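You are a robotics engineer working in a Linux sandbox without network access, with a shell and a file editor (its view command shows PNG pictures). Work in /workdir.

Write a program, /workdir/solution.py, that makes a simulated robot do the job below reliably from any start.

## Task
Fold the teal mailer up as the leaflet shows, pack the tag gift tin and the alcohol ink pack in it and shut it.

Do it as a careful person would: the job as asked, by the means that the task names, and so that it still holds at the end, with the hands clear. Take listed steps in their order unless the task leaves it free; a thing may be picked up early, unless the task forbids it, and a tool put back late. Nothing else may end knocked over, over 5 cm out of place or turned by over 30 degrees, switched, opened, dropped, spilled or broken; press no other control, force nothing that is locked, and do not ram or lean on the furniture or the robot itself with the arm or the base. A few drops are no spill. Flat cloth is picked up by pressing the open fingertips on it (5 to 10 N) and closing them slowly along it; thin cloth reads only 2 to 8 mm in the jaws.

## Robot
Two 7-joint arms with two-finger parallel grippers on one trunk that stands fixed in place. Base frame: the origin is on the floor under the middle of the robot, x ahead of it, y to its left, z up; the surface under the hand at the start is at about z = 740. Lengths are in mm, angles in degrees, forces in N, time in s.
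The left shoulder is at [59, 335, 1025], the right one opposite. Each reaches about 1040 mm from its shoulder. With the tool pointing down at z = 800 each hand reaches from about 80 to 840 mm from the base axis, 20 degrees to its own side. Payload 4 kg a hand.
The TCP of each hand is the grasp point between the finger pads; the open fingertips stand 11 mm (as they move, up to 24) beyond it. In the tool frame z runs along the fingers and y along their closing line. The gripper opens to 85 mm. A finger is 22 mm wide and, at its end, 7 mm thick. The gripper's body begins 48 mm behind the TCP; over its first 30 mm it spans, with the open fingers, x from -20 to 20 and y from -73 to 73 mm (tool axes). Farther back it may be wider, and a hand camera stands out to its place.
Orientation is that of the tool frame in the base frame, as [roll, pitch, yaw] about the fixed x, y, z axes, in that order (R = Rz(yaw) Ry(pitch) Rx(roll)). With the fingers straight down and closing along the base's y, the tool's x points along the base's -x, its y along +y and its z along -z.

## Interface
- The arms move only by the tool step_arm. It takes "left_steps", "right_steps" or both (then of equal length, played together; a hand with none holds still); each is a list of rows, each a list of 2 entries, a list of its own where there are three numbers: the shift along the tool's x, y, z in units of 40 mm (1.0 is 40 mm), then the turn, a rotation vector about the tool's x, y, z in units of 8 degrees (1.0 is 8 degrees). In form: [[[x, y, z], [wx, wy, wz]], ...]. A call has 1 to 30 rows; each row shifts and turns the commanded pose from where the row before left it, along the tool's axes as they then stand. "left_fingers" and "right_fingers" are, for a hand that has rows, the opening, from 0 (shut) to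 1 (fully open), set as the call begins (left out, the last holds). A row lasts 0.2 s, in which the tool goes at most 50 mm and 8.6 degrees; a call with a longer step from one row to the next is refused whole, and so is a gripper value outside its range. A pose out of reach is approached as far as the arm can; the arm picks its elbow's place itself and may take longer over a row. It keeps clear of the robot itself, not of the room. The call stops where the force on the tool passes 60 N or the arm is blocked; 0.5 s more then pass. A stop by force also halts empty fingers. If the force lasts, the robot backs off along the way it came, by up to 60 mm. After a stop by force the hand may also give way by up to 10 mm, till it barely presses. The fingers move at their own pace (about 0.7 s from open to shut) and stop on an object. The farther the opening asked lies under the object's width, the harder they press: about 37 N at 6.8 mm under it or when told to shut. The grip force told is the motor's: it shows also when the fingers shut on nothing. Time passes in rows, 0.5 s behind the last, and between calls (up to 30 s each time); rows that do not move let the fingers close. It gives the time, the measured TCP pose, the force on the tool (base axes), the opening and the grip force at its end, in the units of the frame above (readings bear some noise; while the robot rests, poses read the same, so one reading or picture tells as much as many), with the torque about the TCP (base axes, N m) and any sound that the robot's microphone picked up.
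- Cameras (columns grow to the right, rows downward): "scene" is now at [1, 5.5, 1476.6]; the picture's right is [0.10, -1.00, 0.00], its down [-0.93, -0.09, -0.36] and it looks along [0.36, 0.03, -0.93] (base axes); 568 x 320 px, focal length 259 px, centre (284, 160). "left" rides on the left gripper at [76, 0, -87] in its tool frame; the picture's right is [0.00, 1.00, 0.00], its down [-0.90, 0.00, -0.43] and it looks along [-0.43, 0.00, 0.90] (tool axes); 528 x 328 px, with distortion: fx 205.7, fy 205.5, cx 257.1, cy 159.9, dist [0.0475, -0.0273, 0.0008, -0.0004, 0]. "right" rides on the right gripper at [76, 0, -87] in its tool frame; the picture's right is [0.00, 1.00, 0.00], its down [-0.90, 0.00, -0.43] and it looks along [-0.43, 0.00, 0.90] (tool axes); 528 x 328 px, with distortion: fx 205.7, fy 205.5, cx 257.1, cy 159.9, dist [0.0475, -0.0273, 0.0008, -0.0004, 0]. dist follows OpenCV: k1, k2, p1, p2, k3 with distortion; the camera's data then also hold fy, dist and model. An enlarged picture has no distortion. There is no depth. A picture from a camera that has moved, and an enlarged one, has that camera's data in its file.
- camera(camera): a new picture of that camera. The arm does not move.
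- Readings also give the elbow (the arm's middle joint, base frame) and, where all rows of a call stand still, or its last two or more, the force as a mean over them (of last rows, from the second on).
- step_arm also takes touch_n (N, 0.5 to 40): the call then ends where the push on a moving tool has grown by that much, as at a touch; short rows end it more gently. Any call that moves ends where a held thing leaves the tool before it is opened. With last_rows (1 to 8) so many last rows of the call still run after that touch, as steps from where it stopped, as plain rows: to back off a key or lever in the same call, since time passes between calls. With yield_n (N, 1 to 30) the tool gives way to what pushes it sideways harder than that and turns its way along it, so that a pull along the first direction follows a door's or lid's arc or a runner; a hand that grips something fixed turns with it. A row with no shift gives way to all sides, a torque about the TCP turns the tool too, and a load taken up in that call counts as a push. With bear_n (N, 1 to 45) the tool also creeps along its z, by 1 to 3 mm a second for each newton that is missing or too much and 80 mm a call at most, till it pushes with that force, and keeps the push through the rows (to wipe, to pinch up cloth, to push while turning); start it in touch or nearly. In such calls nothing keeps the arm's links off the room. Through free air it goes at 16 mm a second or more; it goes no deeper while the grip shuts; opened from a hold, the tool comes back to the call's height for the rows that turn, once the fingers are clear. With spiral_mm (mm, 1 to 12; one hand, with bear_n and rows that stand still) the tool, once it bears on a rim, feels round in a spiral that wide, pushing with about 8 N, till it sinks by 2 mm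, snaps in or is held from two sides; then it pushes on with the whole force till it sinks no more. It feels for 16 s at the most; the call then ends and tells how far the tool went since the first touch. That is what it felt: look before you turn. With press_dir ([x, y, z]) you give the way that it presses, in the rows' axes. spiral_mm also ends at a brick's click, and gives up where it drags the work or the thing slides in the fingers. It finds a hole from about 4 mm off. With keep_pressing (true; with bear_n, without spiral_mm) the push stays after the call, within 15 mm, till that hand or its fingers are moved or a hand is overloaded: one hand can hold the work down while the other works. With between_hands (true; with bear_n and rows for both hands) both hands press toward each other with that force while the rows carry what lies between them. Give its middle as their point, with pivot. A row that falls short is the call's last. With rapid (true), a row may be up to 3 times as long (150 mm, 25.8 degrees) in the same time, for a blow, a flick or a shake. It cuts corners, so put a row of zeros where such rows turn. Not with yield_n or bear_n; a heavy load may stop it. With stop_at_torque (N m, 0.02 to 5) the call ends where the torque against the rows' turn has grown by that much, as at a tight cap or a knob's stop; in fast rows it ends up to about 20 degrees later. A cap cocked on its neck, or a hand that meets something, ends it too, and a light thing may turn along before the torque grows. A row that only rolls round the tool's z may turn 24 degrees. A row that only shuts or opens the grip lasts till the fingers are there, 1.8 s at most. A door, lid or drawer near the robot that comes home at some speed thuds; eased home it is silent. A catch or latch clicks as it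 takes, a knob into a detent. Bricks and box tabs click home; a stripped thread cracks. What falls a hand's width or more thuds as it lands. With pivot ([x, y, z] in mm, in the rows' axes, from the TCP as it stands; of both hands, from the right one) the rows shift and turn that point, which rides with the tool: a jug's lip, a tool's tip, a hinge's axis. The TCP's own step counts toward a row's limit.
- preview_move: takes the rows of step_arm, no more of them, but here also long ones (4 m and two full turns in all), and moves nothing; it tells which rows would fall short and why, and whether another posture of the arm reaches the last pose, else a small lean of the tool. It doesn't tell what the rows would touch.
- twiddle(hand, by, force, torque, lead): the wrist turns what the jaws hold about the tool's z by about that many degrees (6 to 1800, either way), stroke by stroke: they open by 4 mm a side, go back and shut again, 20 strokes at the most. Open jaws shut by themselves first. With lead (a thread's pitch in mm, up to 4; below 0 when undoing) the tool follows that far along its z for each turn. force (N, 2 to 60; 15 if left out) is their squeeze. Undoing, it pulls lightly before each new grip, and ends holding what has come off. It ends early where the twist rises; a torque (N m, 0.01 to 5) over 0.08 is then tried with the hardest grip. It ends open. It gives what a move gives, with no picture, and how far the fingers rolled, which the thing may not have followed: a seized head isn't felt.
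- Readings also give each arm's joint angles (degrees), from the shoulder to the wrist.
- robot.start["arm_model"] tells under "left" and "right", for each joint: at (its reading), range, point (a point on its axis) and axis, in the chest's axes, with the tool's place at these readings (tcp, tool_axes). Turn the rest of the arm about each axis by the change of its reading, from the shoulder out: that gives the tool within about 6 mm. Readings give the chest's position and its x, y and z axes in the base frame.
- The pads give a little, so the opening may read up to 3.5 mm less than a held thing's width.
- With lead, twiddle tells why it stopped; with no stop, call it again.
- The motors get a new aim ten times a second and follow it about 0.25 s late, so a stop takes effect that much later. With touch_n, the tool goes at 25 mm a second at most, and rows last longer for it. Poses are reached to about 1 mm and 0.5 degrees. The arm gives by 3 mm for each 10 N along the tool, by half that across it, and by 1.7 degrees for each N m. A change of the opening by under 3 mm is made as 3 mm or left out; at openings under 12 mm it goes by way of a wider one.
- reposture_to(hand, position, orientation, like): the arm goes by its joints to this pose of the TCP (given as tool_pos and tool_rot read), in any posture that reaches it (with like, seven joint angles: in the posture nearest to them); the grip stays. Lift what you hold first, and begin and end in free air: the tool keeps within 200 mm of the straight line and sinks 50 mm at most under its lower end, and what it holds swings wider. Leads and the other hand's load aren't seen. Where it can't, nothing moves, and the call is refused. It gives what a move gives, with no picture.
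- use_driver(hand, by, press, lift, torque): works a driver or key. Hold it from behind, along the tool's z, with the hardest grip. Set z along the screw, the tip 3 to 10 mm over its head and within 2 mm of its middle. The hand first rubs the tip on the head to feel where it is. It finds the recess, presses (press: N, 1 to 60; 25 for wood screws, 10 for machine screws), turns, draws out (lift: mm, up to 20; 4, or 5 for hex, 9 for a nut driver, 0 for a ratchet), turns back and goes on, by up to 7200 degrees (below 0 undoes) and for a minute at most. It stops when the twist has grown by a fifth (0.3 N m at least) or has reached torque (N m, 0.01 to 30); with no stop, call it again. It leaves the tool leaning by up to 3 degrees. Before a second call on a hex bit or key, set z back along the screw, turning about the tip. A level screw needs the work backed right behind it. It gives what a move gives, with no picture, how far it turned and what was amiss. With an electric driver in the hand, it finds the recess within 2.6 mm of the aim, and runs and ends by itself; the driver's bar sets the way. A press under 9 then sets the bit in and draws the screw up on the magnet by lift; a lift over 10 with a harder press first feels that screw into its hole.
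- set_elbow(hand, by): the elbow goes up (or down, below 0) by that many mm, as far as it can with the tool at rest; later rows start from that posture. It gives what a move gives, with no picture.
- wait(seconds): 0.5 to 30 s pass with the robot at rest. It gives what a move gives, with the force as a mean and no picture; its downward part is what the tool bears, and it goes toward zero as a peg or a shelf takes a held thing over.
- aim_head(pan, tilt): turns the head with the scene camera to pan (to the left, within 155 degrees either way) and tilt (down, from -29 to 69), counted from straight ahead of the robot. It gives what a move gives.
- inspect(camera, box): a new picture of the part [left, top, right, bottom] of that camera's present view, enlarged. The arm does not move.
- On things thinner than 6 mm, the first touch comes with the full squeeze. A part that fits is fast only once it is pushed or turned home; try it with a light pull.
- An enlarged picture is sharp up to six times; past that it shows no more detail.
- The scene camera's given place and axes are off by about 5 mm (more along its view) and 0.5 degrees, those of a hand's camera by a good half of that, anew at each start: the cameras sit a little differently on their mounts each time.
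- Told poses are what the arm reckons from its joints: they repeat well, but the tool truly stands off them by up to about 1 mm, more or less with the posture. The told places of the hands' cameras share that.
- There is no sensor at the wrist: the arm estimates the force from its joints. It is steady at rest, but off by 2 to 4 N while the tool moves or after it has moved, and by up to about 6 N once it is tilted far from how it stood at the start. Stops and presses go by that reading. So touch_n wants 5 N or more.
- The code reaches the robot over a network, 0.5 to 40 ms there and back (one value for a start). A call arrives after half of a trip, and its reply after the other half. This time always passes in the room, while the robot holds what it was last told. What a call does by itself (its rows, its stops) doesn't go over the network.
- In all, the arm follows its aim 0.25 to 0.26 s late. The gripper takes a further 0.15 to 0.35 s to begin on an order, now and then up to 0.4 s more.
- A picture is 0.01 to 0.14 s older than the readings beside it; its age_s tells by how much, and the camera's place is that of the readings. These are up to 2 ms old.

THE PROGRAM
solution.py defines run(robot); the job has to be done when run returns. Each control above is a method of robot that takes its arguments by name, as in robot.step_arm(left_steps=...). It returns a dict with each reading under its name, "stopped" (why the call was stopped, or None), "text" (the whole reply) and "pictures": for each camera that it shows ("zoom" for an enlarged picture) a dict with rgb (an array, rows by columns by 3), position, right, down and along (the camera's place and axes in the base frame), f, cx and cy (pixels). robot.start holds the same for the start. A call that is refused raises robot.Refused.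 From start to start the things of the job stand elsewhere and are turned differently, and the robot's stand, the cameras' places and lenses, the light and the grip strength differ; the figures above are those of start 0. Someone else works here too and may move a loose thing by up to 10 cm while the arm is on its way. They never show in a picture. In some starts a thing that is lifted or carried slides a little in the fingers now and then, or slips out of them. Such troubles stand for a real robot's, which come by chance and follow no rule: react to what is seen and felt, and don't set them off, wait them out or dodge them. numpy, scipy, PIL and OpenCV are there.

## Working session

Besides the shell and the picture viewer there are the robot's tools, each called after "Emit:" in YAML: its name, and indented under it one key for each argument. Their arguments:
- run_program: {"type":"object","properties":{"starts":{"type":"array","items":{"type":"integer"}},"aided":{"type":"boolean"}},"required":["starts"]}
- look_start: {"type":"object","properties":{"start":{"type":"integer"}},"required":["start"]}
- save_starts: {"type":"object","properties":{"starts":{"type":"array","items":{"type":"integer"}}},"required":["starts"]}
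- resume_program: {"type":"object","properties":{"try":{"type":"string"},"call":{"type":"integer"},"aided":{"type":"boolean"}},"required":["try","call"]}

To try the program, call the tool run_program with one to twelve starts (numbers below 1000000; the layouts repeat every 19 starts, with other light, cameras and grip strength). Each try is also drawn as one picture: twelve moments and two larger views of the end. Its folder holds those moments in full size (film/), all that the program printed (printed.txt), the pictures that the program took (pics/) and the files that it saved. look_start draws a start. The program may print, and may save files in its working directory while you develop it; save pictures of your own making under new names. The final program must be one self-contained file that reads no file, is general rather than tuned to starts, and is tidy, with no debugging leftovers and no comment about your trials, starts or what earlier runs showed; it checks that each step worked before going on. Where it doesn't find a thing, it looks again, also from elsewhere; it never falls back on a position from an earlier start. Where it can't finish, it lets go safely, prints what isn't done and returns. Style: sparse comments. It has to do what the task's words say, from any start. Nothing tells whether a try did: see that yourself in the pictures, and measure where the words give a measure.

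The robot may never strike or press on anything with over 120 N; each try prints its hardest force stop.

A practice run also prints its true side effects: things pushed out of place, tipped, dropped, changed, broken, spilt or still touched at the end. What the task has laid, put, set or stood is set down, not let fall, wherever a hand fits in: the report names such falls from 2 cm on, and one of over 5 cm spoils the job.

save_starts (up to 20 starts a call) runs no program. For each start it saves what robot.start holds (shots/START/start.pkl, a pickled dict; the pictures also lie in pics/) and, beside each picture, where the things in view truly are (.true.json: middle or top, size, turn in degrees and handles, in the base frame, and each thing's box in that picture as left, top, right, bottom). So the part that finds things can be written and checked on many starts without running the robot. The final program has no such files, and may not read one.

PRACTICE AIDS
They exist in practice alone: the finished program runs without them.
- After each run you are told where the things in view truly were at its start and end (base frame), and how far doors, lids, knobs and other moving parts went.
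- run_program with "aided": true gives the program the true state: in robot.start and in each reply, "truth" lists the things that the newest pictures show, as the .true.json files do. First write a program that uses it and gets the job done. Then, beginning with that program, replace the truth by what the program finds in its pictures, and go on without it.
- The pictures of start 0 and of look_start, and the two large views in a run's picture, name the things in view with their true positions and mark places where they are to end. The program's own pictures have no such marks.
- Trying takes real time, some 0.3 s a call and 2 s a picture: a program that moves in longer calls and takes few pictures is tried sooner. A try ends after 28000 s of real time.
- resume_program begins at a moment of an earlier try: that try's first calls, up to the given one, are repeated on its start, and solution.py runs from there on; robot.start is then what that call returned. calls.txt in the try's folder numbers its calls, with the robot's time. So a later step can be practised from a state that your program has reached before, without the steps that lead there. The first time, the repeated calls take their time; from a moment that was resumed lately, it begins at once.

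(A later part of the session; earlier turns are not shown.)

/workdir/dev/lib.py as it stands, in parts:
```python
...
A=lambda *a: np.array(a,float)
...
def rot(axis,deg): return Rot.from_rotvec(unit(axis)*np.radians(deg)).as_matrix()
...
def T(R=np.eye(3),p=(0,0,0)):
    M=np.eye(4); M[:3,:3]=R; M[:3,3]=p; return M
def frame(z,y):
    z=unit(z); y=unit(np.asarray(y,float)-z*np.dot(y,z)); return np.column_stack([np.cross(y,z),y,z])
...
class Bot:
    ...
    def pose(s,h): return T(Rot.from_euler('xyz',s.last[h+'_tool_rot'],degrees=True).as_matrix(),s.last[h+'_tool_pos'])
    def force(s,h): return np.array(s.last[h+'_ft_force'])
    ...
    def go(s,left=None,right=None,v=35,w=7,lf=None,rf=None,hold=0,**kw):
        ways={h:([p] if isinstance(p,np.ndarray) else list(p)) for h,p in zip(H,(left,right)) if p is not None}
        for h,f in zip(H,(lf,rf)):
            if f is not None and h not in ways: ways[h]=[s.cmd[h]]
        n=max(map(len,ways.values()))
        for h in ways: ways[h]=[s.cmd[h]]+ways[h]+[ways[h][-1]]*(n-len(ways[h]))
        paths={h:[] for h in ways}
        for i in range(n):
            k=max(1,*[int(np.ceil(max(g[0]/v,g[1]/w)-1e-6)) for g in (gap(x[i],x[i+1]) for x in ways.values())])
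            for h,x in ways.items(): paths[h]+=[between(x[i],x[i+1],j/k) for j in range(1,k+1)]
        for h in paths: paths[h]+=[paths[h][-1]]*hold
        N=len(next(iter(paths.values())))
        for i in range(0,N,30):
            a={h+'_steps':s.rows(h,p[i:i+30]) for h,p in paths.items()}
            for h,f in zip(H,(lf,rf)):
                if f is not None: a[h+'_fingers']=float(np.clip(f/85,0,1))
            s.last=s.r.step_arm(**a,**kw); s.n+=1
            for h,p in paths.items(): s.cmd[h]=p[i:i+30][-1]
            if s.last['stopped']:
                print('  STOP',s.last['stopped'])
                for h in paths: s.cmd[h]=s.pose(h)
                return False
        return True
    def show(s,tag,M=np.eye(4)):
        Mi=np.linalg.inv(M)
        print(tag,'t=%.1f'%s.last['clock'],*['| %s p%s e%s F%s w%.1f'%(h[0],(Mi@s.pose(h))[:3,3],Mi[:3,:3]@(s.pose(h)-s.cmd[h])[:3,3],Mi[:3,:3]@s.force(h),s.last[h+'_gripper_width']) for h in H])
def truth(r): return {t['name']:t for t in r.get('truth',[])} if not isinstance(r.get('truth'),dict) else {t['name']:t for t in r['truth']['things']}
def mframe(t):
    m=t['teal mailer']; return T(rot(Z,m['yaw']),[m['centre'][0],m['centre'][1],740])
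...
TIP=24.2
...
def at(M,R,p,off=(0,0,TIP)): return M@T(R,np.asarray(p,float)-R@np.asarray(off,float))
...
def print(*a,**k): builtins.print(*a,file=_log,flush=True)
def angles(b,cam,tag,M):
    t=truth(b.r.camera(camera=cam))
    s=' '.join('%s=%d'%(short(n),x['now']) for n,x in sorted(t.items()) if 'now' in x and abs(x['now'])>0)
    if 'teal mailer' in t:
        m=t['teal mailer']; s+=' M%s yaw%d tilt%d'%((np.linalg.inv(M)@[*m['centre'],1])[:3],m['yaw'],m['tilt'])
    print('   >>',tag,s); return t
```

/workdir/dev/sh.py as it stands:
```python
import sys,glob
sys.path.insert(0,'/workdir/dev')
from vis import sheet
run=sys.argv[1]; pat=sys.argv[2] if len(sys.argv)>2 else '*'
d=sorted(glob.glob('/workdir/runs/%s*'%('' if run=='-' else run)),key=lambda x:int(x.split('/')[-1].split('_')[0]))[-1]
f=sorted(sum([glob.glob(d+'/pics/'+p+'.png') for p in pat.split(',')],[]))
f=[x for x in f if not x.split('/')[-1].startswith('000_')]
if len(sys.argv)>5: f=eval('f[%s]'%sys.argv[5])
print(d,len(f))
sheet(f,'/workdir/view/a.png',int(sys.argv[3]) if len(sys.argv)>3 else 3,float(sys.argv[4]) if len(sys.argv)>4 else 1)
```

```bash
cd /workdir; dev/lg | sed 's/l p\[[^]]*\]/l/; s/ w[0-9.]*//g' | head -70; python3 dev/sh.py - '*right' 2 1
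```

```text
E [[-1. 0. -0.]
 [0. 1. -0.]
 [0. 0. -1.]]
press t=5.7 | l e[-3.3 1.9 14. ] F[0.8 -5.1 19.7] | r p[100.7 -180. 144.6] e[0.7 0. 0.4] F[-2.1 -0.1 -0.5]
ght_joint angles: [15.1, 50.1, -58.9, 103.8, 51.1, 57.5, 171.5]
right_elbow: [369.9, -255.0, 1299.0]
right joints allow a turn about the tool's z of: [360.0, -20.0]
chest position: [-0.6, -0.0, 1024.9]
chest axes: [[1.0, 0.0, 0.0004], [0.0, 1.0, 0.0], [-0.0004, 0.0, 1.0]]
head pan, tilt: [2.2, 57.0]
== back tilt 0 push 5 h 0.2 [0. 0. -1.]
table t=12.9 | l e[-3.2 2. 14. ] F[0.9 -4.7 19.4] | r p[30.3 -137.8 24.6] e[0.3 -0.8 1.7] F[-0.2 -0.3 1.2]
hh 0.6000000000000234
 >> pre M[0. -0. 2.] yaw-93 tilt0
push t=14.8 | l e[-3.4 2.5 13.9] F[1.5 -3.8 19. ] | r p[30.8 -129.9 24.5] e[0.8 -2.9 -0.3] F[0.8 -6.3 -0.6]
lift4 t=15.7 | l e[-3.3 2.7 13.8] F[1.8 -3.4 18.8] | r p[30.8 -129.9 28.2] e[0.8 -3. -1. ] F[-0.8 -5.8 -1.2]
 >> lift4 BW=1 FW=0 M[-0.1 1. 3. ] yaw-93 tilt1
lift8 t=16.6 | l e[-3.1 3.2 13.8] F[1.9 -2.6 18.5] | r p[31. -129.3 32.8] e[1. -2.9 -0.8] F[0.2 -3.2 -0.4]
 >> lift8 BW=2 FW=1 LOW=0 ROW=0 M[-0.1 1. 3. ] yaw-93 tilt2
lift14 t=17.7 | l e[-3.1 3.3 13.8] F[1.9 -2.3 18.4] | r p[30.9 -128.6 38.6] e[0.9 -3.4 -1.6] F[1.3 -7.1 -2.1]
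 >> lift14 BW=3 FW=2 LOW=0 ROW=0 M[-0.1 1. 5. ] yaw-93 tilt4
lift25 t=19.2 | l e[-3.1 3.5 13.9] F[2.1 -1.8 18.6] | r p[31. -126.8 50.2] e[1. -5.7 -1.4] F[0.9 -9.6 -3.3]
 >> lift25 BW=6 FW=4 LOW=0 ROW=0 M[-0.1 2. 8. ] yaw-93 tilt6
 >> free BW=0 FW=0 LOW=0 LID=0 RBE=0 ROW=0 M[-0.1 1. 2. ] yaw-93 tilt0
== back tilt 8 push 5 h 0.2 [0. 0.1 -1. ]
table t=24.1 | l e[-3.1 3.3 13.7] F[2. -2.5 18.7] | r p[30.3 -140.8 24.7] e[0.3 -0.5 1.1] F[-1.3 -0.9 0.4]
hh 1.873946338361027
 >> pre BW=0 FW=0 LOW=0 LID=0 RBE=0 ROW=0 M[-0.1 1. 2. ] yaw-93 tilt0
push t=26.0 | l e[-3.1 3.3 13.7] F[1.9 -2.6 18.5] | r p[30.1 -129.6 26.2] e[0.1 -0.3 1.3] F[-0.8 -2.5 0.5]
lift4 t=26.9 | l e[-3.1 3.3 13.7] F[1.9 -2.5 18.6] | r p[30.7 -128.7 29.9] e[0.7 0.5 0.6] F[-0.6 -1.1 -0.9]
 >> lift4 FW=0 LOW=0 LID=0 RBE=0 ROW=0 M[-0.1 1. 2. ] yaw-93 tilt0
lift8 t=27.8 | l e[-3.1 3.3 13.7] F[2. -2.5 18.5] | r p[30.3 -129. 34. ] e[0.3 -0.3 0.3] F[-0.5 0.2 -0.8]
 >> lift8 FW=0 LOW=0 LID=0 RBE=0 ROW=0 M[-0.1 1. 2. ] yaw-93 tilt0
lift14 t=28.9 | l e[-3.1 3.3 13.7] F[2. -2.6 18.6] | r p[30. -127.5 40.7] e[0. -0.1 0.5] F[-1.6 -0.2 -0.9]
 >> lift14 FW=0 LOW=0 LID=0 RBE=0 ROW=0 M[-0.1 1. 2. ] yaw-93 tilt0
lift25 t=30.5 | l e[-3.1 3.3 13.7] F[2.1 -2.5 18.5] | r p[30.4 -123.8 52. ] e[0.4 -0.4 0.3] F[-2.1 -2. -2. ]
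 >> lift25 FW=0 LOW=0 LID=0 RBE=0 ROW=0 M[-0.1 1. 2. ] yaw-93 tilt0
 >> free FW=0 LOW=0 LID=0 RBE=0 ROW=0 M[-0.1 1. 2. ] yaw-93 tilt0
== pad tilt -3 push 5 h 0.2 [0. -0.1 -1. ]
table t=36.1 | l e[-3.1 3.3 13.7] F[1.9 -2.4 18.4] | r p[29.9 -84.3 12.8] e[-0.1 2.7 5.3] F[-0.1 0.8 11.1]
hh 3.489943997308189
 >> pre LOW=0 LID=0 RBE=0 ROW=0 M[-0.1 1. 1. ] yaw-93 tilt0
push t=38.0 | l e[-3.1 3.3 13.7] F[2.1 -2.4 18.5] | r p[29.9 -76.9 13.6] e[-0.1 -1. 1.3] F[-1.8 -3.4 0.8]
lift4 t=39.0 | l e[-3.1 3.3 13.7] F[2. -2.5 18.7] | r p[30.4 -75.6 17.8] e[0.4 0.2 1.1] F[-1.3 -1.8 -0.3]
 >> lift4 LOW=0 LID=0 RBE=0 ROW=0 M[-0.1 1. 2. ] yaw-93 tilt0
lift8 t=39.9 | l e[-3.1 3.3 13.7] F[2.1 -2.5 18.4] | r p[30.3 -75.9 22.4] e[0.3 -0.6 1.3] F[-1.3 -0.9 0.4]
 >> lift8 LOW=0 LID=0 RBE=0 ROW=0 M[-0.1 1. 2. ] yaw-93 tilt0
lift14 t=41.0 | l e[-3.1 3.3 13.7] F[2. -2.4 18.6] | r p[29.8 -74.5 28.5] e[-0.2 -0.4 0.9] F[-0.2 -0.3 -0.4]
 >> lift14 LOW=0 LID=0 RBE=0 ROW=0 M[-0.1 1. 2. ] yaw-93 tilt0
lift25 t=42.5 | l e[-3.1 3.3 13.7] F[2. -2.4 18.5] | r p[30. -70.4 39.5] e[0. -0.4 0.4] F[-2.2 -1.5 -1.7]
 >> lift25 LOW=0 LID=0 RBE=0 ROW=0 M[-0.1 1. 2. ] yaw-93 tilt0
 >> free LOW=0 LID=0 RBE=0 ROW=0 M[-0.1 1. 2. ] yaw-93 tilt0
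== pad tilt -10 push 5 h 0.2 [0. -0.2 -1. ]
table t=47.4 | l e[-3.1 3.3 13.7] F[2.1 -2.3 18.4] | r p[29.6 -81. 12.4] e[-0.4 5.3 10.2] F[1.7 3.4 17.1]
hh 7.9265401694050235
 >> pre LOW=0 RBE=0 ROW=0 M[-0.1 1. 1. ] yaw-93 tilt0
push t=49.7 | l e[-3.1 3.3 13.7] F[2. -2.4 18.4] | r p[29.9 -76.5 14.5] e[-0.1 -1.3 3.1] F[-1.5 -3.1 4.4]
lift4 t=50.6 | l e[-3.1 3.3 13.7] F[1.9 -2.3 18.5] | r p[30.1 -76. 17.2] e[0.1 -0.9 1.4] F[-1.8 -0.5 2.4]
 >> lift4 LOW=0 RBE=0 ROW=0 M[-0.1 1. 1. ] yaw-93 tilt0
lift8 t=51.5 | l e[-3.1 3.3 13.7] F[2.1 -2.4 18.5] | r p[29.6 -74.9 21.2] e[-0.4 -0.2 1. ] F[-1.6 -1.2 1.2]
 >> lift8 LOW=0 RBE=0 ROW=0 M[-0.1 1. 1. ] yaw-93 tilt0
lift14 t=52.7 | l e[-3.1 3.3 13.7] F[2.1 -2.5 18.5] | r p[29.8 -73.3 27.2] e[-0.2 0. 0.5] F[-0.3 0.1 -1.9]
 >> lift14 LOW=0 RBE=0 ROW=0 M[-0.1 1. 2. ] yaw-93 tilt0
lift25 t=54.2 | l e[-3.1 3.3 13.7] F[2.2 -2.5 18.7] | r p[29.8 -69.9 38.4] e[-0.2 -0.6 0.2] F[-1.9 -1.1 -1.7]
 >> lift25 LOW=0 RBE=0 ROW=0 M[-0.1 1. 2. ] yaw-93 tilt0
 >> free LOW=0 RBE=0 ROW=0 M[-0.1 1. 2. ] yaw-93 tilt0
/workdir/runs/006_start5 4
```

View /workdir/view/a.png

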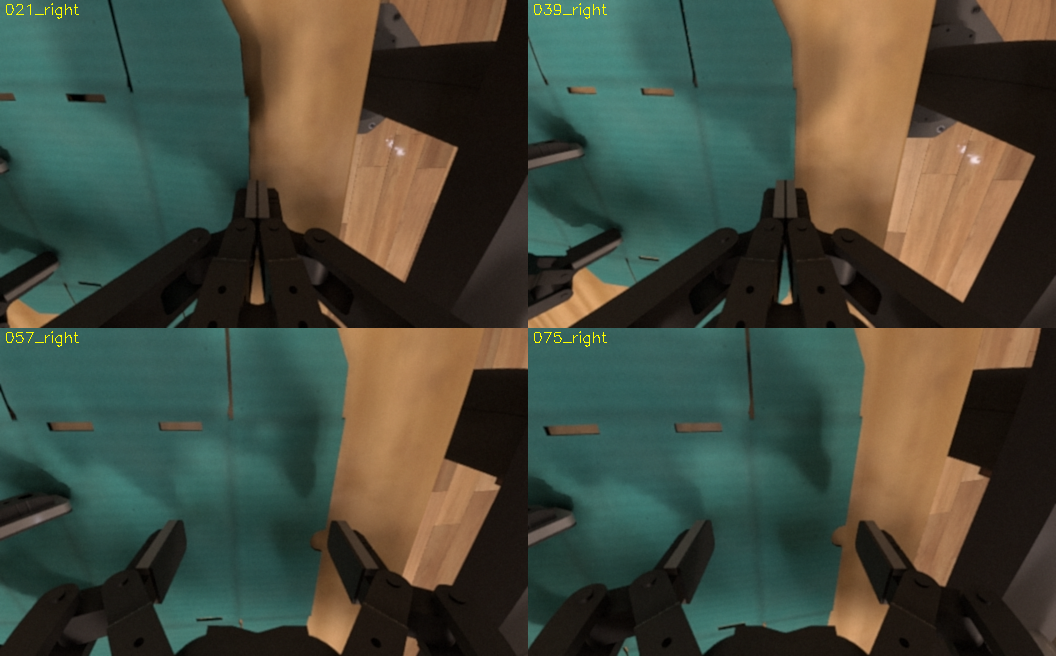

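```bash
cd /workdir; sed -i 's/print(.   >>.,tag,s); return t/print(" >>",tag,s); return t/' dev/lib.py; cat > dev/e2.py <<'EOF'
def run(robot):
    b=Bot(robot); t=truth(robot.start); M=mframe(t)
    D=frame(-Z,-X)   # camera toward front (-v)
    E=frame(-Z,-Y)   # camera toward +u
    RL=rot(Y,-35)@frame(-Z,Y)
    b.go(left=at(M,RL,[-60,0,120]),right=at(M,D,[100,-180,120]),lf=60,rf=0)
    b.go(left=at(M,RL,[-55,20,14],(0,0,19)))
    b.go(left=at(M,RL,[-55,20,-4],(0,0,19)),v=4,hold=1); b.show('press',M)
    R=rot(Y,15)@E; off=A(-11,-7,TIP)
    R=E; off=A(0,-7,TIP); u=30
    b.go(right=at(M,R,[u,-140,25],off))
    b.go(right=at(M,R,[u,-130,3],off),v=10)
    b.go(right=at(M,R,[u,-130,-1],off),v=3,hold=1); b.show('table',M)
    hh=0; push=5; dv=0
    b.go(right=at(M,R,[u,-125+dv+push,hh],off),v=2,hold=1); b.show('push',M)
    r=68.5-push
    def arc(a,r): return at(M,R,[u,-56.5+dv-r*np.cos(np.radians(a)),hh+r*np.sin(np.radians(a))],off)
    for a in (10,20,30,40,50,60,70):
        b.go(right=[arc(a-5,r),arc(a,r)],v=6,hold=0); b.show('lift%d'%a,M); angles(b,'right','lift%d'%a,M)
    b.go(right=at(M,R,[u,-140,70],off),v=20,hold=1); angles(b,'right','free',M)
    b.go(right=at(M,R,[u,-135,8],off),v=20)
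    b.go(right=[at(M,R,[u,-110,10],off),arc(40,55)],v=10); angles(b,'right','under',M)
    for a in (75,90,105,120,135,150):
        b.go(right=[arc(x-2,55) for x in range(45,a+1,15)],v=15,hold=1); b.show('push%d'%a,M); angles(b,'right','push%d'%a,M)
        b.go(right=[arc(x,58) for x in range(a,29,-15)],v=20,hold=1); angles(b,'right','free%d'%a,M)
    robot.wait(seconds=10); angles(b,'right','10s',M)
    robot.wait(seconds=30); angles(b,'right','40s',M)
EOF
cat dev/lib.py dev/e2.py > solution.py
```

```text
(no output)
```

Emit:
run_program:
  starts: [5]
  aided: true

```text
start 5: the program ran to its end; ended at 88 s after 54 calls; force stops 0; side effects: none; picture: runs/007_start5/film.png
truly, at the start (base frame, mm): teal mailer middle [501.0, 32.0, 741.0], turned -93.0 degrees; tag gift tin middle [541.0, 350.0, 748.0], turned -101.0 degrees; teal mailer inside top [505.0, 32.0, 743.0], turned -93.0 degrees; alcohol ink pack middle [487.0, -311.0, 754.0], turned -136.0 degrees; teal mailer right inner wall middle [490.0, -171.0, 741.0], turned to 0.0 degrees (shut 90.0, open 0.0); teal mailer right wall top middle [492.0, -133.0, 741.0], turned to 0.0 degrees (shut 90.0, open 0.0); teal mailer right outer wall middle [494.0, -96.0, 741.0], turned to -0.0 degrees (shut 90.0, open 0.0); teal mailer right back ear middle [584.0, -87.0, 741.0], turned to 0.0 degrees (shut 90.0, open 0.0); teal mailer left wall top middle [510.0, 198.0, 741.0], turned to 0.0 degrees (shut 90.0, open 0.0); teal mailer left outer wall middle [508.0, 160.0, 741.0], turned to -0.0 degrees (shut 90.0, open 0.0); teal mailer left inner wall middle [512.0, 235.0, 741.0], turned to 0.0 degrees (shut 90.0, open 0.0); teal mailer right front ear middle [405.0, -78.0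, 741.0], turned to -0.0 degrees (shut 90.0, open 0.0); teal mailer left front ear middle [418.0, 152.0, 741.0], turned to -0.0 degrees (shut 90.0, open 0.0); teal mailer left back ear middle [597.0, 142.0, 741.0], turned to 0.0 degrees (shut 90.0, open 0.0); teal mailer right lid wing middle [675.0, -85.0, 741.0], turned to 0.0 degrees (shut 90.0, open 0.0); teal mailer back wall middle [592.0, 27.0, 741.0], turned to -0.0 degrees (shut 90.0, open 0.0)
truly, at the end (base frame, mm): teal mailer middle [501.0, 32.0, 741.0], turned -93.0 degrees; tag gift tin middle [541.0, 350.0, 748.0], turned -101.0 degrees; teal mailer inside top [505.0, 32.0, 743.0], turned -93.0 degrees; alcohol ink pack middle [487.0, -311.0, 754.0], turned -136.0 degrees; teal mailer front wall middle [410.0, 37.0, 741.0], turned to 0.0 degrees (shut 90.0, open 0.0); teal mailer right front ear middle [405.0, -78.0, 741.0], turned to -0.0 degrees (shut 90.0, open 0.0); teal mailer left outer wall middle [508.0, 160.0, 741.0], turned to -0.0 degrees (shut 90.0, open 0.0); teal mailer left wall top middle [510.0, 198.0, 741.0], turned to 0.0 degrees (shut 90.0, open 0.0); teal mailer left front ear middle [418.0, 152.0, 741.0], turned to -0.0 degrees (shut 90.0, open 0.0); teal mailer left back ear middle [597.0, 142.0, 741.0], turned to 0.0 degrees (shut 90.0, open 0.0); teal mailer right outer wall middle [494.0, -96.0, 741.0], turned to -0.0 degrees (shut 90.0, open 0.0); teal mailer left inner wall middle [512.0, 235.0, 741.0], turned to 0.0 degrees (shut 90.0, open 0.0); teal mailer back wall middle [592.0, 27.0, 741.0], turned to -0.0 degrees (shut 90.0, open 0.0); teal mailer right wall top middle [492.0, -133.0, 741.0], turned to 0.0 degrees (shut 90.0, open 0.0); teal mailer right inner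 wall middle [490.0, -171.0, 741.0], turned to 0.0 degrees (shut 90.0, open 0.0); teal mailer left lid wing middle [687.0, 130.0, 741.0], turned to 0.0 degrees (shut 90.0, open 0.0)
truly, parts that move: teal mailer right inner wall turns from 90 (shut) to 0 (open) degrees: 0 at the start, 0 to 0 on the way, 0 at the end; teal mailer right wall top turns from 90 (shut) to 0 (open) degrees: 0 at the start, 0 to 0 on the way, 0 at the end; teal mailer right outer wall turns from 90 (shut) to 0 (open) degrees: -0 at the start, -0 to -0 on the way, -0 at the end; teal mailer right back ear turns from 90 (shut) to 0 (open) degrees: 0 at the start, 0 to 0 on the way, 0 at the end; teal mailer left wall top turns from 90 (shut) to 0 (open) degrees: 0 at the start, 0 to 0 on the way, 0 at the end; teal mailer left outer wall turns from 90 (shut) to 0 (open) degrees: -0 at the start, -0 to -0 on the way, -0 at the end; teal mailer left inner wall turns from 90 (shut) to 0 (open) degrees: 0 at the start, 0 to 0 on the way, 0 at the end; teal mailer right front ear turns from 90 (shut) to 0 (open) degrees: -0 at the start, -0 to -0 on the way, -0 at the end
```

```bash
cd /workdir; dev/lg | sed 's/l p\[[^]]*\]/l/; s/ w[0-9.]*//g' | head -70; python3 dev/sh.py - '*right' 4 0.7 '::2'
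```

```text
press t=6.2 | l e[-28.1 -21.9 123. ] F[0.3 1.6 2.9] | r p[113.3 -150.3 157.1] e[13.3 29.7 12.9] F[-1.5 0.3 -1.3]
table t=11.5 | l e[-28. -21.9 123. ] F[0.1 1.5 2.6] | r p[43. -107.1 36.5] e[13. 29.9 13.3] F[-1.5 -0.4 0.8]
push t=13.4 | l e[-28. -21.9 123. ] F[0.2 1.3 2.7] | r p[42.7 -97.6 37.8] e[12.7 29.4 13.6] F[-1.9 -0.5 -1.7]
lift10 t=14.3 | l e[-28. -21.9 123. ] F[0. 1.4 2.6] | r p[42.6 -95.9 48.5] e[12.6 30.1 13.3] F[-0.9 -1.4 0. ]
 >> lift10 M[0. -0. 1.] yaw-93 tilt0
lift20 t=15.3 | l e[-28.1 -22. 123. ] F[0.1 1.4 2.7] | r p[42.7 -93.8 59.2] e[12.7 29.4 13.3] F[-0.9 0.2 -1.2]
 >> lift20 M[0. -0. 1.] yaw-93 tilt0
lift30 t=16.2 | l e[-28. -21.9 123. ] F[0.1 1.4 2.6] | r p[42.8 -88.6 69.4] e[12.8 29.9 13.4] F[-0. 0.8 -1.4]
 >> lift30 M[0. -0. 1.] yaw-93 tilt0
lift40 t=17.1 | l e[-28. -21.9 123. ] F[0. 1.4 2.6] | r p[42.4 -81.8 78.4] e[12.4 30.4 13.4] F[0.2 -0.2 -2.9]
 >> lift40 M[0. -0. 1.] yaw-93 tilt0
lift50 t=18.0 | l e[-28. -22. 123.] F[0.1 1.4 2.6] | r p[43. -74.2 86.1] e[13. 30.1 13.3] F[-0.1 -0.5 -1. ]
 >> lift50 M[0. -0. 1.] yaw-93 tilt0
lift60 t=18.9 | l e[-28.1 -21.9 123. ] F[0.1 1.5 2.5] | r p[43.1 -65.2 92.9] e[13.1 30. 13.7] F[-0.5 -1.7 -1.6]
 >> lift60 M[0. -0. 1.] yaw-93 tilt0
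lift70 t=19.9 | l e[-28.1 -21.9 123. ] F[0. 1.5 2.6] | r p[43.2 -55.3 96.8] e[13.2 29.9 12.9] F[-1.7 -0.9 -0.9]
 >> lift70 M[0. -0. 1.] yaw-93 tilt0
 >> free M[0. -0. 1.] yaw-93 tilt0
 >> under M[0. -0. 1.] yaw-93 tilt0
push75 t=25.7 | l e[-28. -21.9 123.1] F[0.2 1.4 2.7] | r p[42.4 -49.7 90.1] e[12.4 29.9 13.3] F[-0.4 -0.9 -0.7]
 >> push75 M[0. -0. 1.] yaw-93 tilt0
 >> free75 M[0. -0. 1.] yaw-93 tilt0
push90 t=28.8 | l e[-28. -21.9 123.1] F[0.2 1.2 2.6] | r p[42.1 -35.6 92.8] e[12.1 29.8 13.6] F[-1.2 -0.5 -1. ]
 >> push90 M[0. -0. 1.] yaw-93 tilt0
 >> free90 M[0. -0. 1.] yaw-93 tilt0
push105 t=32.2 | l e[-28. -21.9 123.1] F[0.2 1.4 2.4] | r p[42.3 -28.6 91.9] e[12.3 22.5 14.1] F[-1.9 -0.3 -0.7]
 >> push105 M[0. -0. 1.] yaw-93 tilt0
 >> free105 M[0. -0. 1.] yaw-93 tilt0
push120 t=36.0 | l e[-28. -21.9 123.1] F[0.2 1.5 2.5] | r p[43.1 -26.3 89.2] e[13.1 11.4 16.4] F[-1.5 -0.5 1.3]
 >> push120 M[0. -0. 1.] yaw-93 tilt0
 >> free120 M[0. -0. 1.] yaw-93 tilt0
push135 t=40.5 | l e[-28. -21.9 123.1] F[0.2 1.5 2.6] | r p[43.7 -25.7 88.5] e[13.7 0.2 24.1] F[0.3 -2.7 0.8]
 >> push135 M[0. -0. 1.] yaw-93 tilt0
 >> free135 M[0. -0. 1.] yaw-93 tilt0
push150 t=44.9 | l e[-28. -21.9 123.1] F[0.4 1.5 2.5] | r p[45.3 -24.6 86.7] e[15.3 -7.7 33.4] F[-1.7 0.2 0.9]
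 >> push150 M[0. -0. 1.] yaw-93 tilt0
 >> free150 M[0. -0. 1.] yaw-93 tilt0
 >> 10s M[0. -0. 1.] yaw-93 tilt0
 >> 40s M[0. -0. 1.] yaw-93 tilt0
/workdir/runs/007_start5 12
```

View /workdir/view/a.png

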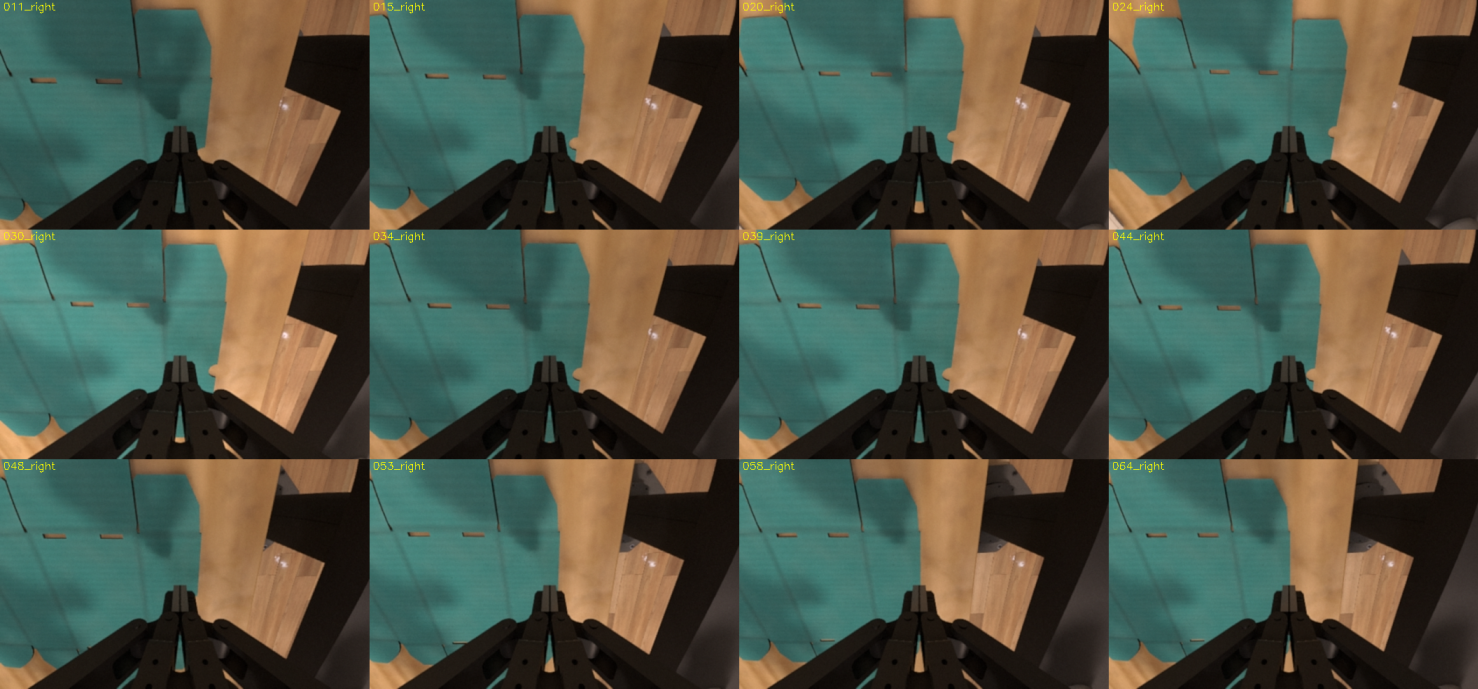

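```bash
cd /workdir; python3 - <<'EOF'
s=open('dev/lib.py').read()
s=s.replace("""            if s.last['stopped']:
""","""            for l in s.last['text'].split('\\n'):
                if not any(l.startswith(k) for k in ('clock','left_','right_','left joints','right joints','chest','head','truth')): print('  TEXT',l[:300])
                if 'out of reach' in l: s.cmd[l.split()[0]]=s.pose(l.split()[0])
            if s.last['stopped']:
""")
open('dev/lib.py','w').write(s)
s=open('dev/e2.py').read()
s=s.replace("RL=rot(Y,-35)@frame(-Z,Y)","RL=rot(Y,-20)@rot(X,-30)@D").replace("[-60,0,120]","[-45,20,120]").replace("lf=60","lf=0").replace("[-55,20,14],(0,0,19)","[-20,20,14]").replace("[-55,20,-4],(0,0,19)","[-20,20,-2]")
s=s.replace("u=30","u=22").replace("[-20,20,","[10,20,")
open('dev/e2.py','w').write(s)
EOF
cat dev/lib.py dev/e2.py > solution.py
```

```text
(no output)
```

Emit:
run_program:
  starts: [5]
  aided: true

```text
start 5: the program ran to its end; ended at 86 s after 54 calls; force stops 0; side effects: order mailer is still touched; picture: runs/008_start5/film.png
truly, at the start (base frame, mm): teal mailer middle [501.0, 32.0, 741.0], turned -93.0 degrees; tag gift tin middle [541.0, 350.0, 748.0], turned -101.0 degrees; teal mailer inside top [505.0, 32.0, 743.0], turned -93.0 degrees; alcohol ink pack middle [487.0, -311.0, 754.0], turned -136.0 degrees; teal mailer right inner wall middle [490.0, -171.0, 741.0], turned to 0.0 degrees (shut 90.0, open 0.0); teal mailer right wall top middle [492.0, -133.0, 741.0], turned to 0.0 degrees (shut 90.0, open 0.0); teal mailer right outer wall middle [494.0, -96.0, 741.0], turned to -0.0 degrees (shut 90.0, open 0.0); teal mailer right back ear middle [584.0, -87.0, 741.0], turned to 0.0 degrees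 (shut 90.0, open 0.0); teal mailer left wall top middle [510.0, 198.0, 741.0], turned to 0.0 degrees (shut 90.0, open 0.0); teal mailer left outer wall middle [508.0, 160.0, 741.0], turned to -0.0 degrees (shut 90.0, open 0.0); teal mailer left inner wall middle [512.0, 235.0, 741.0], turned to 0.0 degrees (shut 90.0, open 0.0); teal mailer right front ear middle [405.0, -78.0, 741.0], turned to -0.0 degrees (shut 90.0, open 0.0); teal mailer left front ear middle [418.0, 152.0, 741.0], turned to -0.0 degrees (shut 90.0, open 0.0); teal mailer left back ear middle [597.0, 142.0, 741.0], turned to 0.0 degrees (shut 90.0, open 0.0); teal mailer right lid wing middle [675.0, -85.0, 741.0], turned to 0.0 degrees (shut 90.0, open 0.0); teal mailer back wall middle [592.0, 27.0, 741.0], turned to -0.0 degrees (shut 90.0, open 0.0)
truly, at the end (base frame, mm): teal mailer middle [503.0, 31.0, 741.0], turned -93.0 degrees; tag gift tin middle [541.0, 350.0, 748.0], turned -101.0 degrees; teal mailer inside top [507.0, 31.0, 743.0], turned -93.0 degrees; alcohol ink pack middle [487.0, -311.0, 754.0], turned -136.0 degrees; teal mailer back wall middle [594.0, 26.0, 741.0], turned to 0.0 degrees (shut 90.0, open 0.0); teal mailer front wall middle [412.0, 36.0, 741.0], turned to -0.0 degrees (shut 90.0, open 0.0); teal mailer right outer wall middle [496.0, -96.0, 742.0], turned to 0.0 degrees (shut 90.0, open 0.0); teal mailer right front ear middle [407.0, -79.0, 741.0], turned to 0.0 degrees (shut 90.0, open 0.0); teal mailer right back ear middle [586.0, -88.0, 742.0], turned to 0.0 degrees (shut 90.0, open 0.0); teal mailer left back ear middle [598.0, 141.0, 742.0], turned to 0.0 degrees (shut 90.0, open 0.0); teal mailer left outer wall middle [510.0, 159.0, 742.0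], turned to 0.0 degrees (shut 90.0, open 0.0); teal mailer lid middle [683.0, 22.0, 741.0], turned to -0.0 degrees (shut 90.0, open 0.0); teal mailer right wall top middle [494.0, -134.0, 742.0], turned to -0.0 degrees (shut 90.0, open 0.0); teal mailer left front ear middle [419.0, 151.0, 742.0], turned to 0.0 degrees (shut 90.0, open 0.0); teal mailer left wall top middle [512.0, 197.0, 742.0], turned to -0.0 degrees (shut 90.0, open 0.0); teal mailer right lid wing middle [677.0, -86.0, 741.0], turned to 0.0 degrees (shut 90.0, open 0.0)
truly, parts that move: teal mailer right inner wall turns from 90 (shut) to 0 (open) degrees: 0 at the start, 0 to 0 on the way, 0 at the end; teal mailer right wall top turns from 90 (shut) to 0 (open) degrees: 0 at the start, 0 to 0 on the way, -0 at the end; teal mailer right outer wall turns from 90 (shut) to 0 (open) degrees: -0 at the start, -0 to 0.1 on the way, 0 at the end; teal mailer right back ear turns from 90 (shut) to 0 (open) degrees: 0 at the start, 0 to 0 on the way, 0 at the end; teal mailer left wall top turns from 90 (shut) to 0 (open) degrees: 0 at the start, 0 to 0 on the way, -0 at the end; teal mailer left outer wall turns from 90 (shut) to 0 (open) degrees: -0 at the start, -0 to -0 on the way, 0 at the end; teal mailer left inner wall turns from 90 (shut) to 0 (open) degrees: 0 at the start, 0 to 0 on the way, 0 at the end; teal mailer right front ear turns from 90 (shut) to 0 (open) degrees: -0 at the start, -0 to -0 on the way, 0 at the end
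```

```bash
cd /workdir; dev/lg | sed 's/l p\[[^]]*\]/l/; s/ w[0-9.]*//g' | head -70; python3 dev/sh.py - '*right' 4 0.7 '::2'
```

```text
press t=5.4 | l e[0.3 0.2 10.2] F[-1.2 -4.9 20.3] | r p[100.8 -180.3 144.7] e[0.8 -0.3 0.5] F[-1.4 -1.4 -0.4]
table t=10.7 | l e[0.4 0.3 10.2] F[-1. -4.7 20.4] | r p[22.3 -136.8 24.4] e[0.3 0.2 1.2] F[0.6 -0.1 3. ]
push t=12.6 | l e[0.6 1.2 10. ] F[-0.5 -3. 20. ] | r p[22.6 -129.6 24.5] e[0.6 -2.6 0.3] F[-0.5 -6.4 0.3]
lift10 t=13.5 | l e[0.7 1.6 10. ] F[0. -2.7 19.5] | r p[22.5 -125.9 35.6] e[0.5 0.1 0.4] F[-0.1 -0.5 -1. ]
 >> lift10 M[-0.1 1. 1. ] yaw-93 tilt0
lift20 t=14.4 | l e[0.7 1.6 10. ] F[-0.1 -2.8 19.9] | r p[22.2 -123.5 47.2] e[0.2 -0.3 1.3] F[-0.5 -1.6 -0.6]
 >> lift20 M[-0.1 1. 1. ] yaw-93 tilt0
lift30 t=15.3 | l e[0.7 1.6 10. ] F[-0.1 -2.8 19.7] | r p[22.5 -118.7 57.1] e[0.5 -0.2 1.1] F[-1.2 0.2 -0.8]
 >> lift30 M[-0.1 1. 1. ] yaw-93 tilt0
lift40 t=16.3 | l e[0.7 1.6 10. ] F[0. -2.7 19.8] | r p[21.7 -111.8 65.7] e[-0.3 0.3 0.7] F[-0.4 1.7 -1.1]
 >> lift40 M[-0.1 1. 1. ] yaw-93 tilt0
lift50 t=17.2 | l e[0.7 1.6 10. ] F[-0.2 -2.8 19.7] | r p[22.4 -104.7 73.6] e[0.4 -0.4 0.8] F[0.1 -0.4 -3. ]
 >> lift50 M[-0.1 1. 1. ] yaw-93 tilt0
lift60 t=18.1 | l e[0.7 1.6 10. ] F[0. -2.8 19.8] | r p[22. -95. 80.6] e[0. 0.3 1.4] F[0.8 0.7 -1.3]
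 >> lift60 M[-0.1 1. 1. ] yaw-93 tilt0
lift70 t=19.0 | l e[0.8 1.6 10. ] F[-0.1 -2.8 19.9] | r p[22.4 -84.8 84.6] e[0.4 0.4 0.7] F[-0.6 -1.6 -2.5]
 >> lift70 M[-0.1 1. 1. ] yaw-93 tilt0
 >> free M[-0.1 1. 1. ] yaw-93 tilt0
 >> under M[-0.1 1. 1. ] yaw-93 tilt0
push75 t=24.9 | l e[0.8 1.6 10. ] F[0.1 -2.6 19.8] | r p[22.2 -79.3 78.5] e[0.2 0.2 1.7] F[-1.2 -0.9 -1.2]
 >> push75 M[-0.1 1. 1. ] yaw-93 tilt0
 >> free75 M[-0.1 1. 1. ] yaw-93 tilt0
push90 t=27.9 | l e[0.8 1.7 10. ] F[0. -2.6 19.7] | r p[22.7 -65. 79.6] e[0.7 0.4 0.4] F[-1.2 0.8 -0.1]
 >> push90 M[-0.1 1. 1. ] yaw-93 tilt0
 >> free90 M[-0.1 1. 1. ] yaw-93 tilt0
push105 t=31.4 | l e[0.9 1.7 10. ] F[0.2 -2.5 19.6] | r p[22. -51.2 78.7] e[0. -0.1 0.9] F[-0.4 -0.3 -1.2]
 >> push105 M[-0.1 1. 1. ] yaw-93 tilt0
 >> free105 M[-0.1 1. 1. ] yaw-93 tilt0
push120 t=35.2 | l e[0.9 1.7 10. ] F[0.2 -2.6 19.7] | r p[22.5 -37.5 73.3] e[0.5 0.2 0.5] F[-2.1 -1.3 0.4]
 >> push120 M[-0.1 2. 1. ] yaw-93 tilt0
 >> free120 M[-0.1 2. 1. ] yaw-93 tilt0
push135 t=40.7 | l e[0.8 1.7 10.1] F[0.4 -2.4 19.5] | r p[22. -27. 65.9] e[0. -1. 1.5] F[0.1 -1.9 0.8]
 >> push135 M[-0.1 2. 1. ] yaw-93 tilt0
 TEXT right hand out of reach, approached as far as the arm can: row 1 (row 1: joint 7 at its end (1 is at the shoulder); short by 5.0 mm and 0.0 degrees)
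 >> free135 M[-0.1 2. 1. ] yaw-93 tilt0
 TEXT right hand out of reach, approached as far as the arm can: row 13 (row 13: joint 7 at its end (1 is at the shoulder); short by 12.0 mm and 0.0 degrees)
push150 t=44.6 | l e[0.9 1.7 10.1] F[0.3 -2.4 19.4] | r p[23.7 -26.4 62.8] e[0. 0. 0.] F[-1.3 -0.2 0. ]
 >> push150 M[-0.1 2. 1. ] yaw-93 tilt0
 TEXT right hand out of reach, approached as far as the arm can: row 1 (row 1: joint 7 at its end (1 is at the shoulder); short by 15.0 mm and 1.0 degrees)
 >> free150 M[-0.1 2. 1. ] yaw-93 tilt0
 >> 10s M[-0.1 2. 1. ] yaw-93 tilt0
 >> 40s M[0.9 2. 1. ] yaw-93 tilt0
/workdir/runs/008_start5 12
```

View /workdir/view/a.png

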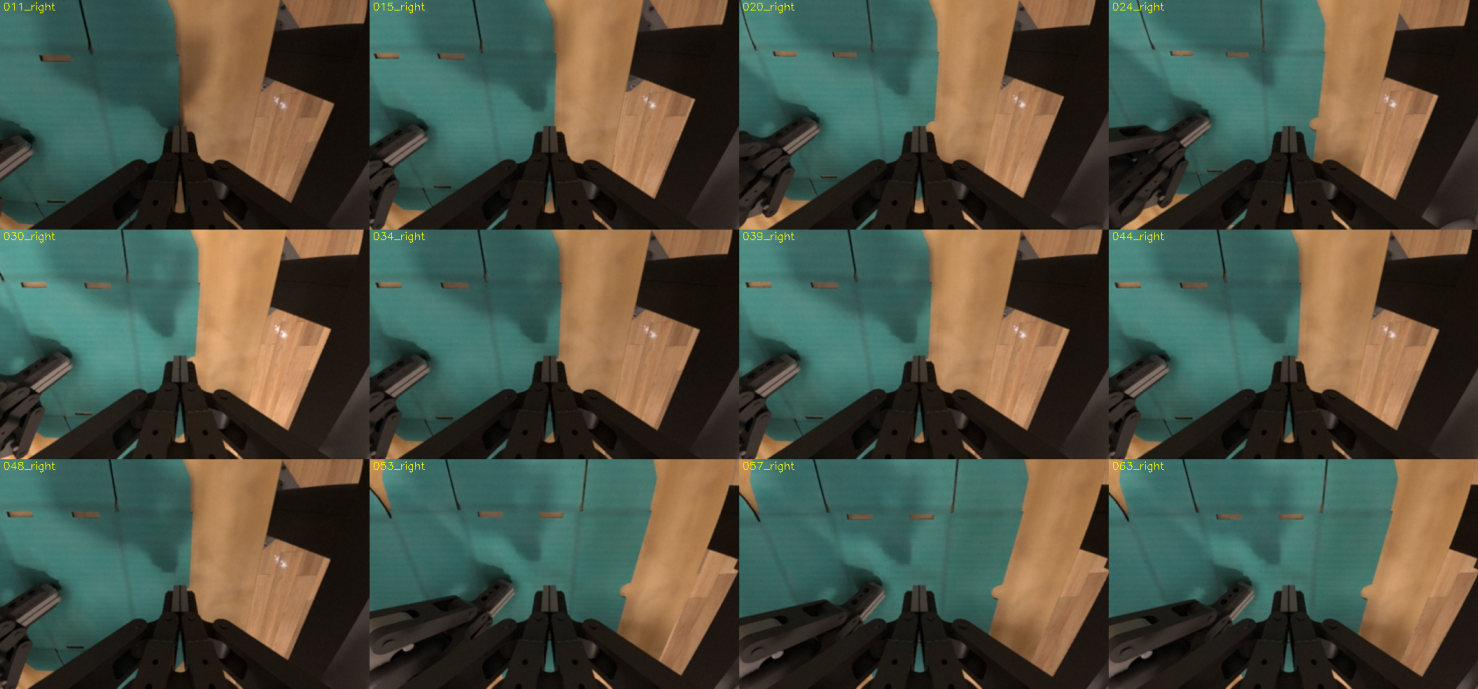

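```bash
cd /workdir; cat > dev/e2.py <<'EOF'
def run(robot):
    b=Bot(robot); t=truth(robot.start); M=mframe(t)
    D=frame(-Z,-X)   # camera toward front (-v)
    E=rot(Z,-20)@frame(-Z,-Y)   # camera toward +u
    E=frame(-Z,-Y)
    RL=rot(X,-30)@D
    b.go(left=at(M,RL,[-20,20,120]),right=at(M,D,[100,-180,120]),lf=85,rf=0)
    b.go(left=at(M,RL,[15,20,14],(0,0,11)))
    b.go(left=at(M,RL,[15,20,-14],(0,0,11)),v=4,hold=1); b.show('press',M)
    b.go(right=at(M,E,[30,-160,60]))
    u=25
    for name,tilt,push,down in (('pad',3,5,0),('pad',3,9,0),('pad',8,9,0),('back',0,9,0),('back',-4,9,0),('back',3,9,0)):
        R=rot(X,tilt)@E
        if name=='back': off=A(0,-7,TIP); f=0
        else: off=A(0,42.5,11); f=85
        print('==',name,'tilt',tilt,'push',push)
        b.go(right=at(M,R,[u,-140,25],off),v=10,rf=f,hold=2)
        b.go(right=at(M,R,[u,-130,4],off),v=10)
        b.go(right=at(M,R,[u,-130,-1.5],off),v=3,hold=1); b.show('table',M)
        hh=(np.linalg.inv(M)@b.pose('right')@[*off,1])[2]-0.4; print('hh',hh)
        t=angles(b,'right','pre',M); dv=(np.linalg.inv(M)@[*t['teal mailer']['centre'],1])[1] if 'teal mailer' in t else 0
        b.go(right=at(M,R,[u,-125+dv+push,hh],off),v=3,hold=1); b.show('push',M)
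        r=68.5-push
        for a in (3,6,10,16,25):
            c,s=np.cos(np.radians(a)),np.sin(np.radians(a))
            b.go(right=at(M,R,[u,-56.5+dv-r*c,hh+68*s],off),v=4,hold=0); t=angles(b,'right','lift%d F%s'%(a,M[:3,:3].T@b.force('right')),M)
            if a>5 and t.get('teal mailer front wall',{'now':9})['now']<1.5: break
        b.go(right=at(M,R,[u,-145,30],off),v=10,hold=1); angles(b,'right','free',M)
EOF
cat dev/lib.py dev/e2.py > solution.py
```

```text
(no output)
```

Emit:
run_program:
  starts: [5]
  aided: true

```text
start 5: the program ran to its end; ended at 81 s after 96 calls; force stops 1, the hardest at 60 N; side effects: order mailer is still touched; picture: runs/009_start5/film.png
truly, at the start (base frame, mm): teal mailer middle [501.0, 32.0, 741.0], turned -93.0 degrees; tag gift tin middle [541.0, 350.0, 748.0], turned -101.0 degrees; teal mailer inside top [505.0, 32.0, 743.0], turned -93.0 degrees; alcohol ink pack middle [487.0, -311.0, 754.0], turned -136.0 degrees; teal mailer right inner wall middle [490.0, -171.0, 741.0], turned to 0.0 degrees (shut 90.0, open 0.0); teal mailer right wall top middle [492.0, -133.0, 741.0], turned to 0.0 degrees (shut 90.0, open 0.0); teal mailer right outer wall middle [494.0, -96.0, 741.0], turned to -0.0 degrees (shut 90.0, open 0.0); teal mailer right back ear middle [584.0, -87.0, 741.0], turned to 0.0 degrees (shut 90.0, open 0.0); teal mailer left wall top middle [510.0, 198.0, 741.0], turned to 0.0 degrees (shut 90.0, open 0.0); teal mailer left outer wall middle [508.0, 160.0, 741.0], turned to -0.0 degrees (shut 90.0, open 0.0); teal mailer left inner wall middle [512.0, 235.0, 741.0], turned to 0.0 degrees (shut 90.0, open 0.0); teal mailer right front ear middle [405.0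, -78.0, 741.0], turned to -0.0 degrees (shut 90.0, open 0.0); teal mailer left front ear middle [418.0, 152.0, 741.0], turned to -0.0 degrees (shut 90.0, open 0.0); teal mailer left back ear middle [597.0, 142.0, 741.0], turned to 0.0 degrees (shut 90.0, open 0.0); teal mailer right lid wing middle [675.0, -85.0, 741.0], turned to 0.0 degrees (shut 90.0, open 0.0); teal mailer back wall middle [592.0, 27.0, 741.0], turned to -0.0 degrees (shut 90.0, open 0.0)
truly, at the end (base frame, mm): teal mailer middle [537.0, 26.0, 741.0], turned -94.0 degrees; tag gift tin middle [541.0, 350.0, 748.0], turned -101.0 degrees; teal mailer inside top [541.0, 25.0, 743.0], turned -94.0 degrees; alcohol ink pack middle [487.0, -311.0, 754.0], turned -136.0 degrees; teal mailer front wall middle [447.0, 33.0, 742.0], turned to 0.0 degrees (shut 90.0, open 0.0); teal mailer back wall middle [628.0, 19.0, 741.0], turned to -0.0 degrees (shut 90.0, open 0.0); teal mailer right outer wall middle [528.0, -102.0, 742.0], turned to 0.0 degrees (shut 90.0, open 0.0); teal mailer right front ear middle [439.0, -82.0, 742.0], turned to 0.2 degrees (shut 90.0, open 0.0); teal mailer left outer wall middle [547.0, 153.0, 742.0], turned to 0.0 degrees (shut 90.0, open 0.0); teal mailer right back ear middle [618.0, -96.0, 742.0], turned to 0.3 degrees (shut 90.0, open 0.0); teal mailer left front ear middle [457.0, 147.0, 742.0], turned to 0.2 degrees (shut 90.0, open 0.0); teal mailer right wall top middle [525.0, -140.0, 742.0], turned to -0.0 degrees (shut 90.0, open 0.0); teal mailer left back ear middle [635.0, 134.0, 742.0], turned to 0.3 degrees (shut 90.0, open 0.0); teal mailer left wall top middle [550.0, 191.0, 742.0], turned to -0.0 degrees (shut 90.0, open 0.0); teal mailer lid middle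 [717.0, 12.0, 742.0], turned to 0.0 degrees (shut 90.0, open 0.0); teal mailer right inner wall middle [522.0, -177.0, 742.0], turned to -0.0 degrees (shut 90.0, open 0.0)
truly, parts that move: teal mailer right inner wall turns from 90 (shut) to 0 (open) degrees: 0 at the start, -0.1 to 0 on the way, -0 at the end; teal mailer right wall top turns from 90 (shut) to 0 (open) degrees: 0 at the start, -0.1 to 0 on the way, -0 at the end; teal mailer right outer wall turns from 90 (shut) to 0 (open) degrees: -0 at the start, -0 to 0.8 on the way, 0 at the end; teal mailer right back ear turns from 90 (shut) to 0 (open) degrees: 0 at the start, 0 to 0.3 on the way, 0.3 at the end; teal mailer left wall top turns from 90 (shut) to 0 (open) degrees: 0 at the start, -0.1 to 0 on the way, -0 at the end; teal mailer left outer wall turns from 90 (shut) to 0 (open) degrees: -0 at the start, -0 to 0.2 on the way, 0 at the end; teal mailer left inner wall turns from 90 (shut) to 0 (open) degrees: 0 at the start, 0 to 0 on the way, 0 at the end; teal mailer right front ear turns from 90 (shut) to 0 (open) degrees: -0 at the start, -0 to 0.2 on the way, 0.2 at the end
```

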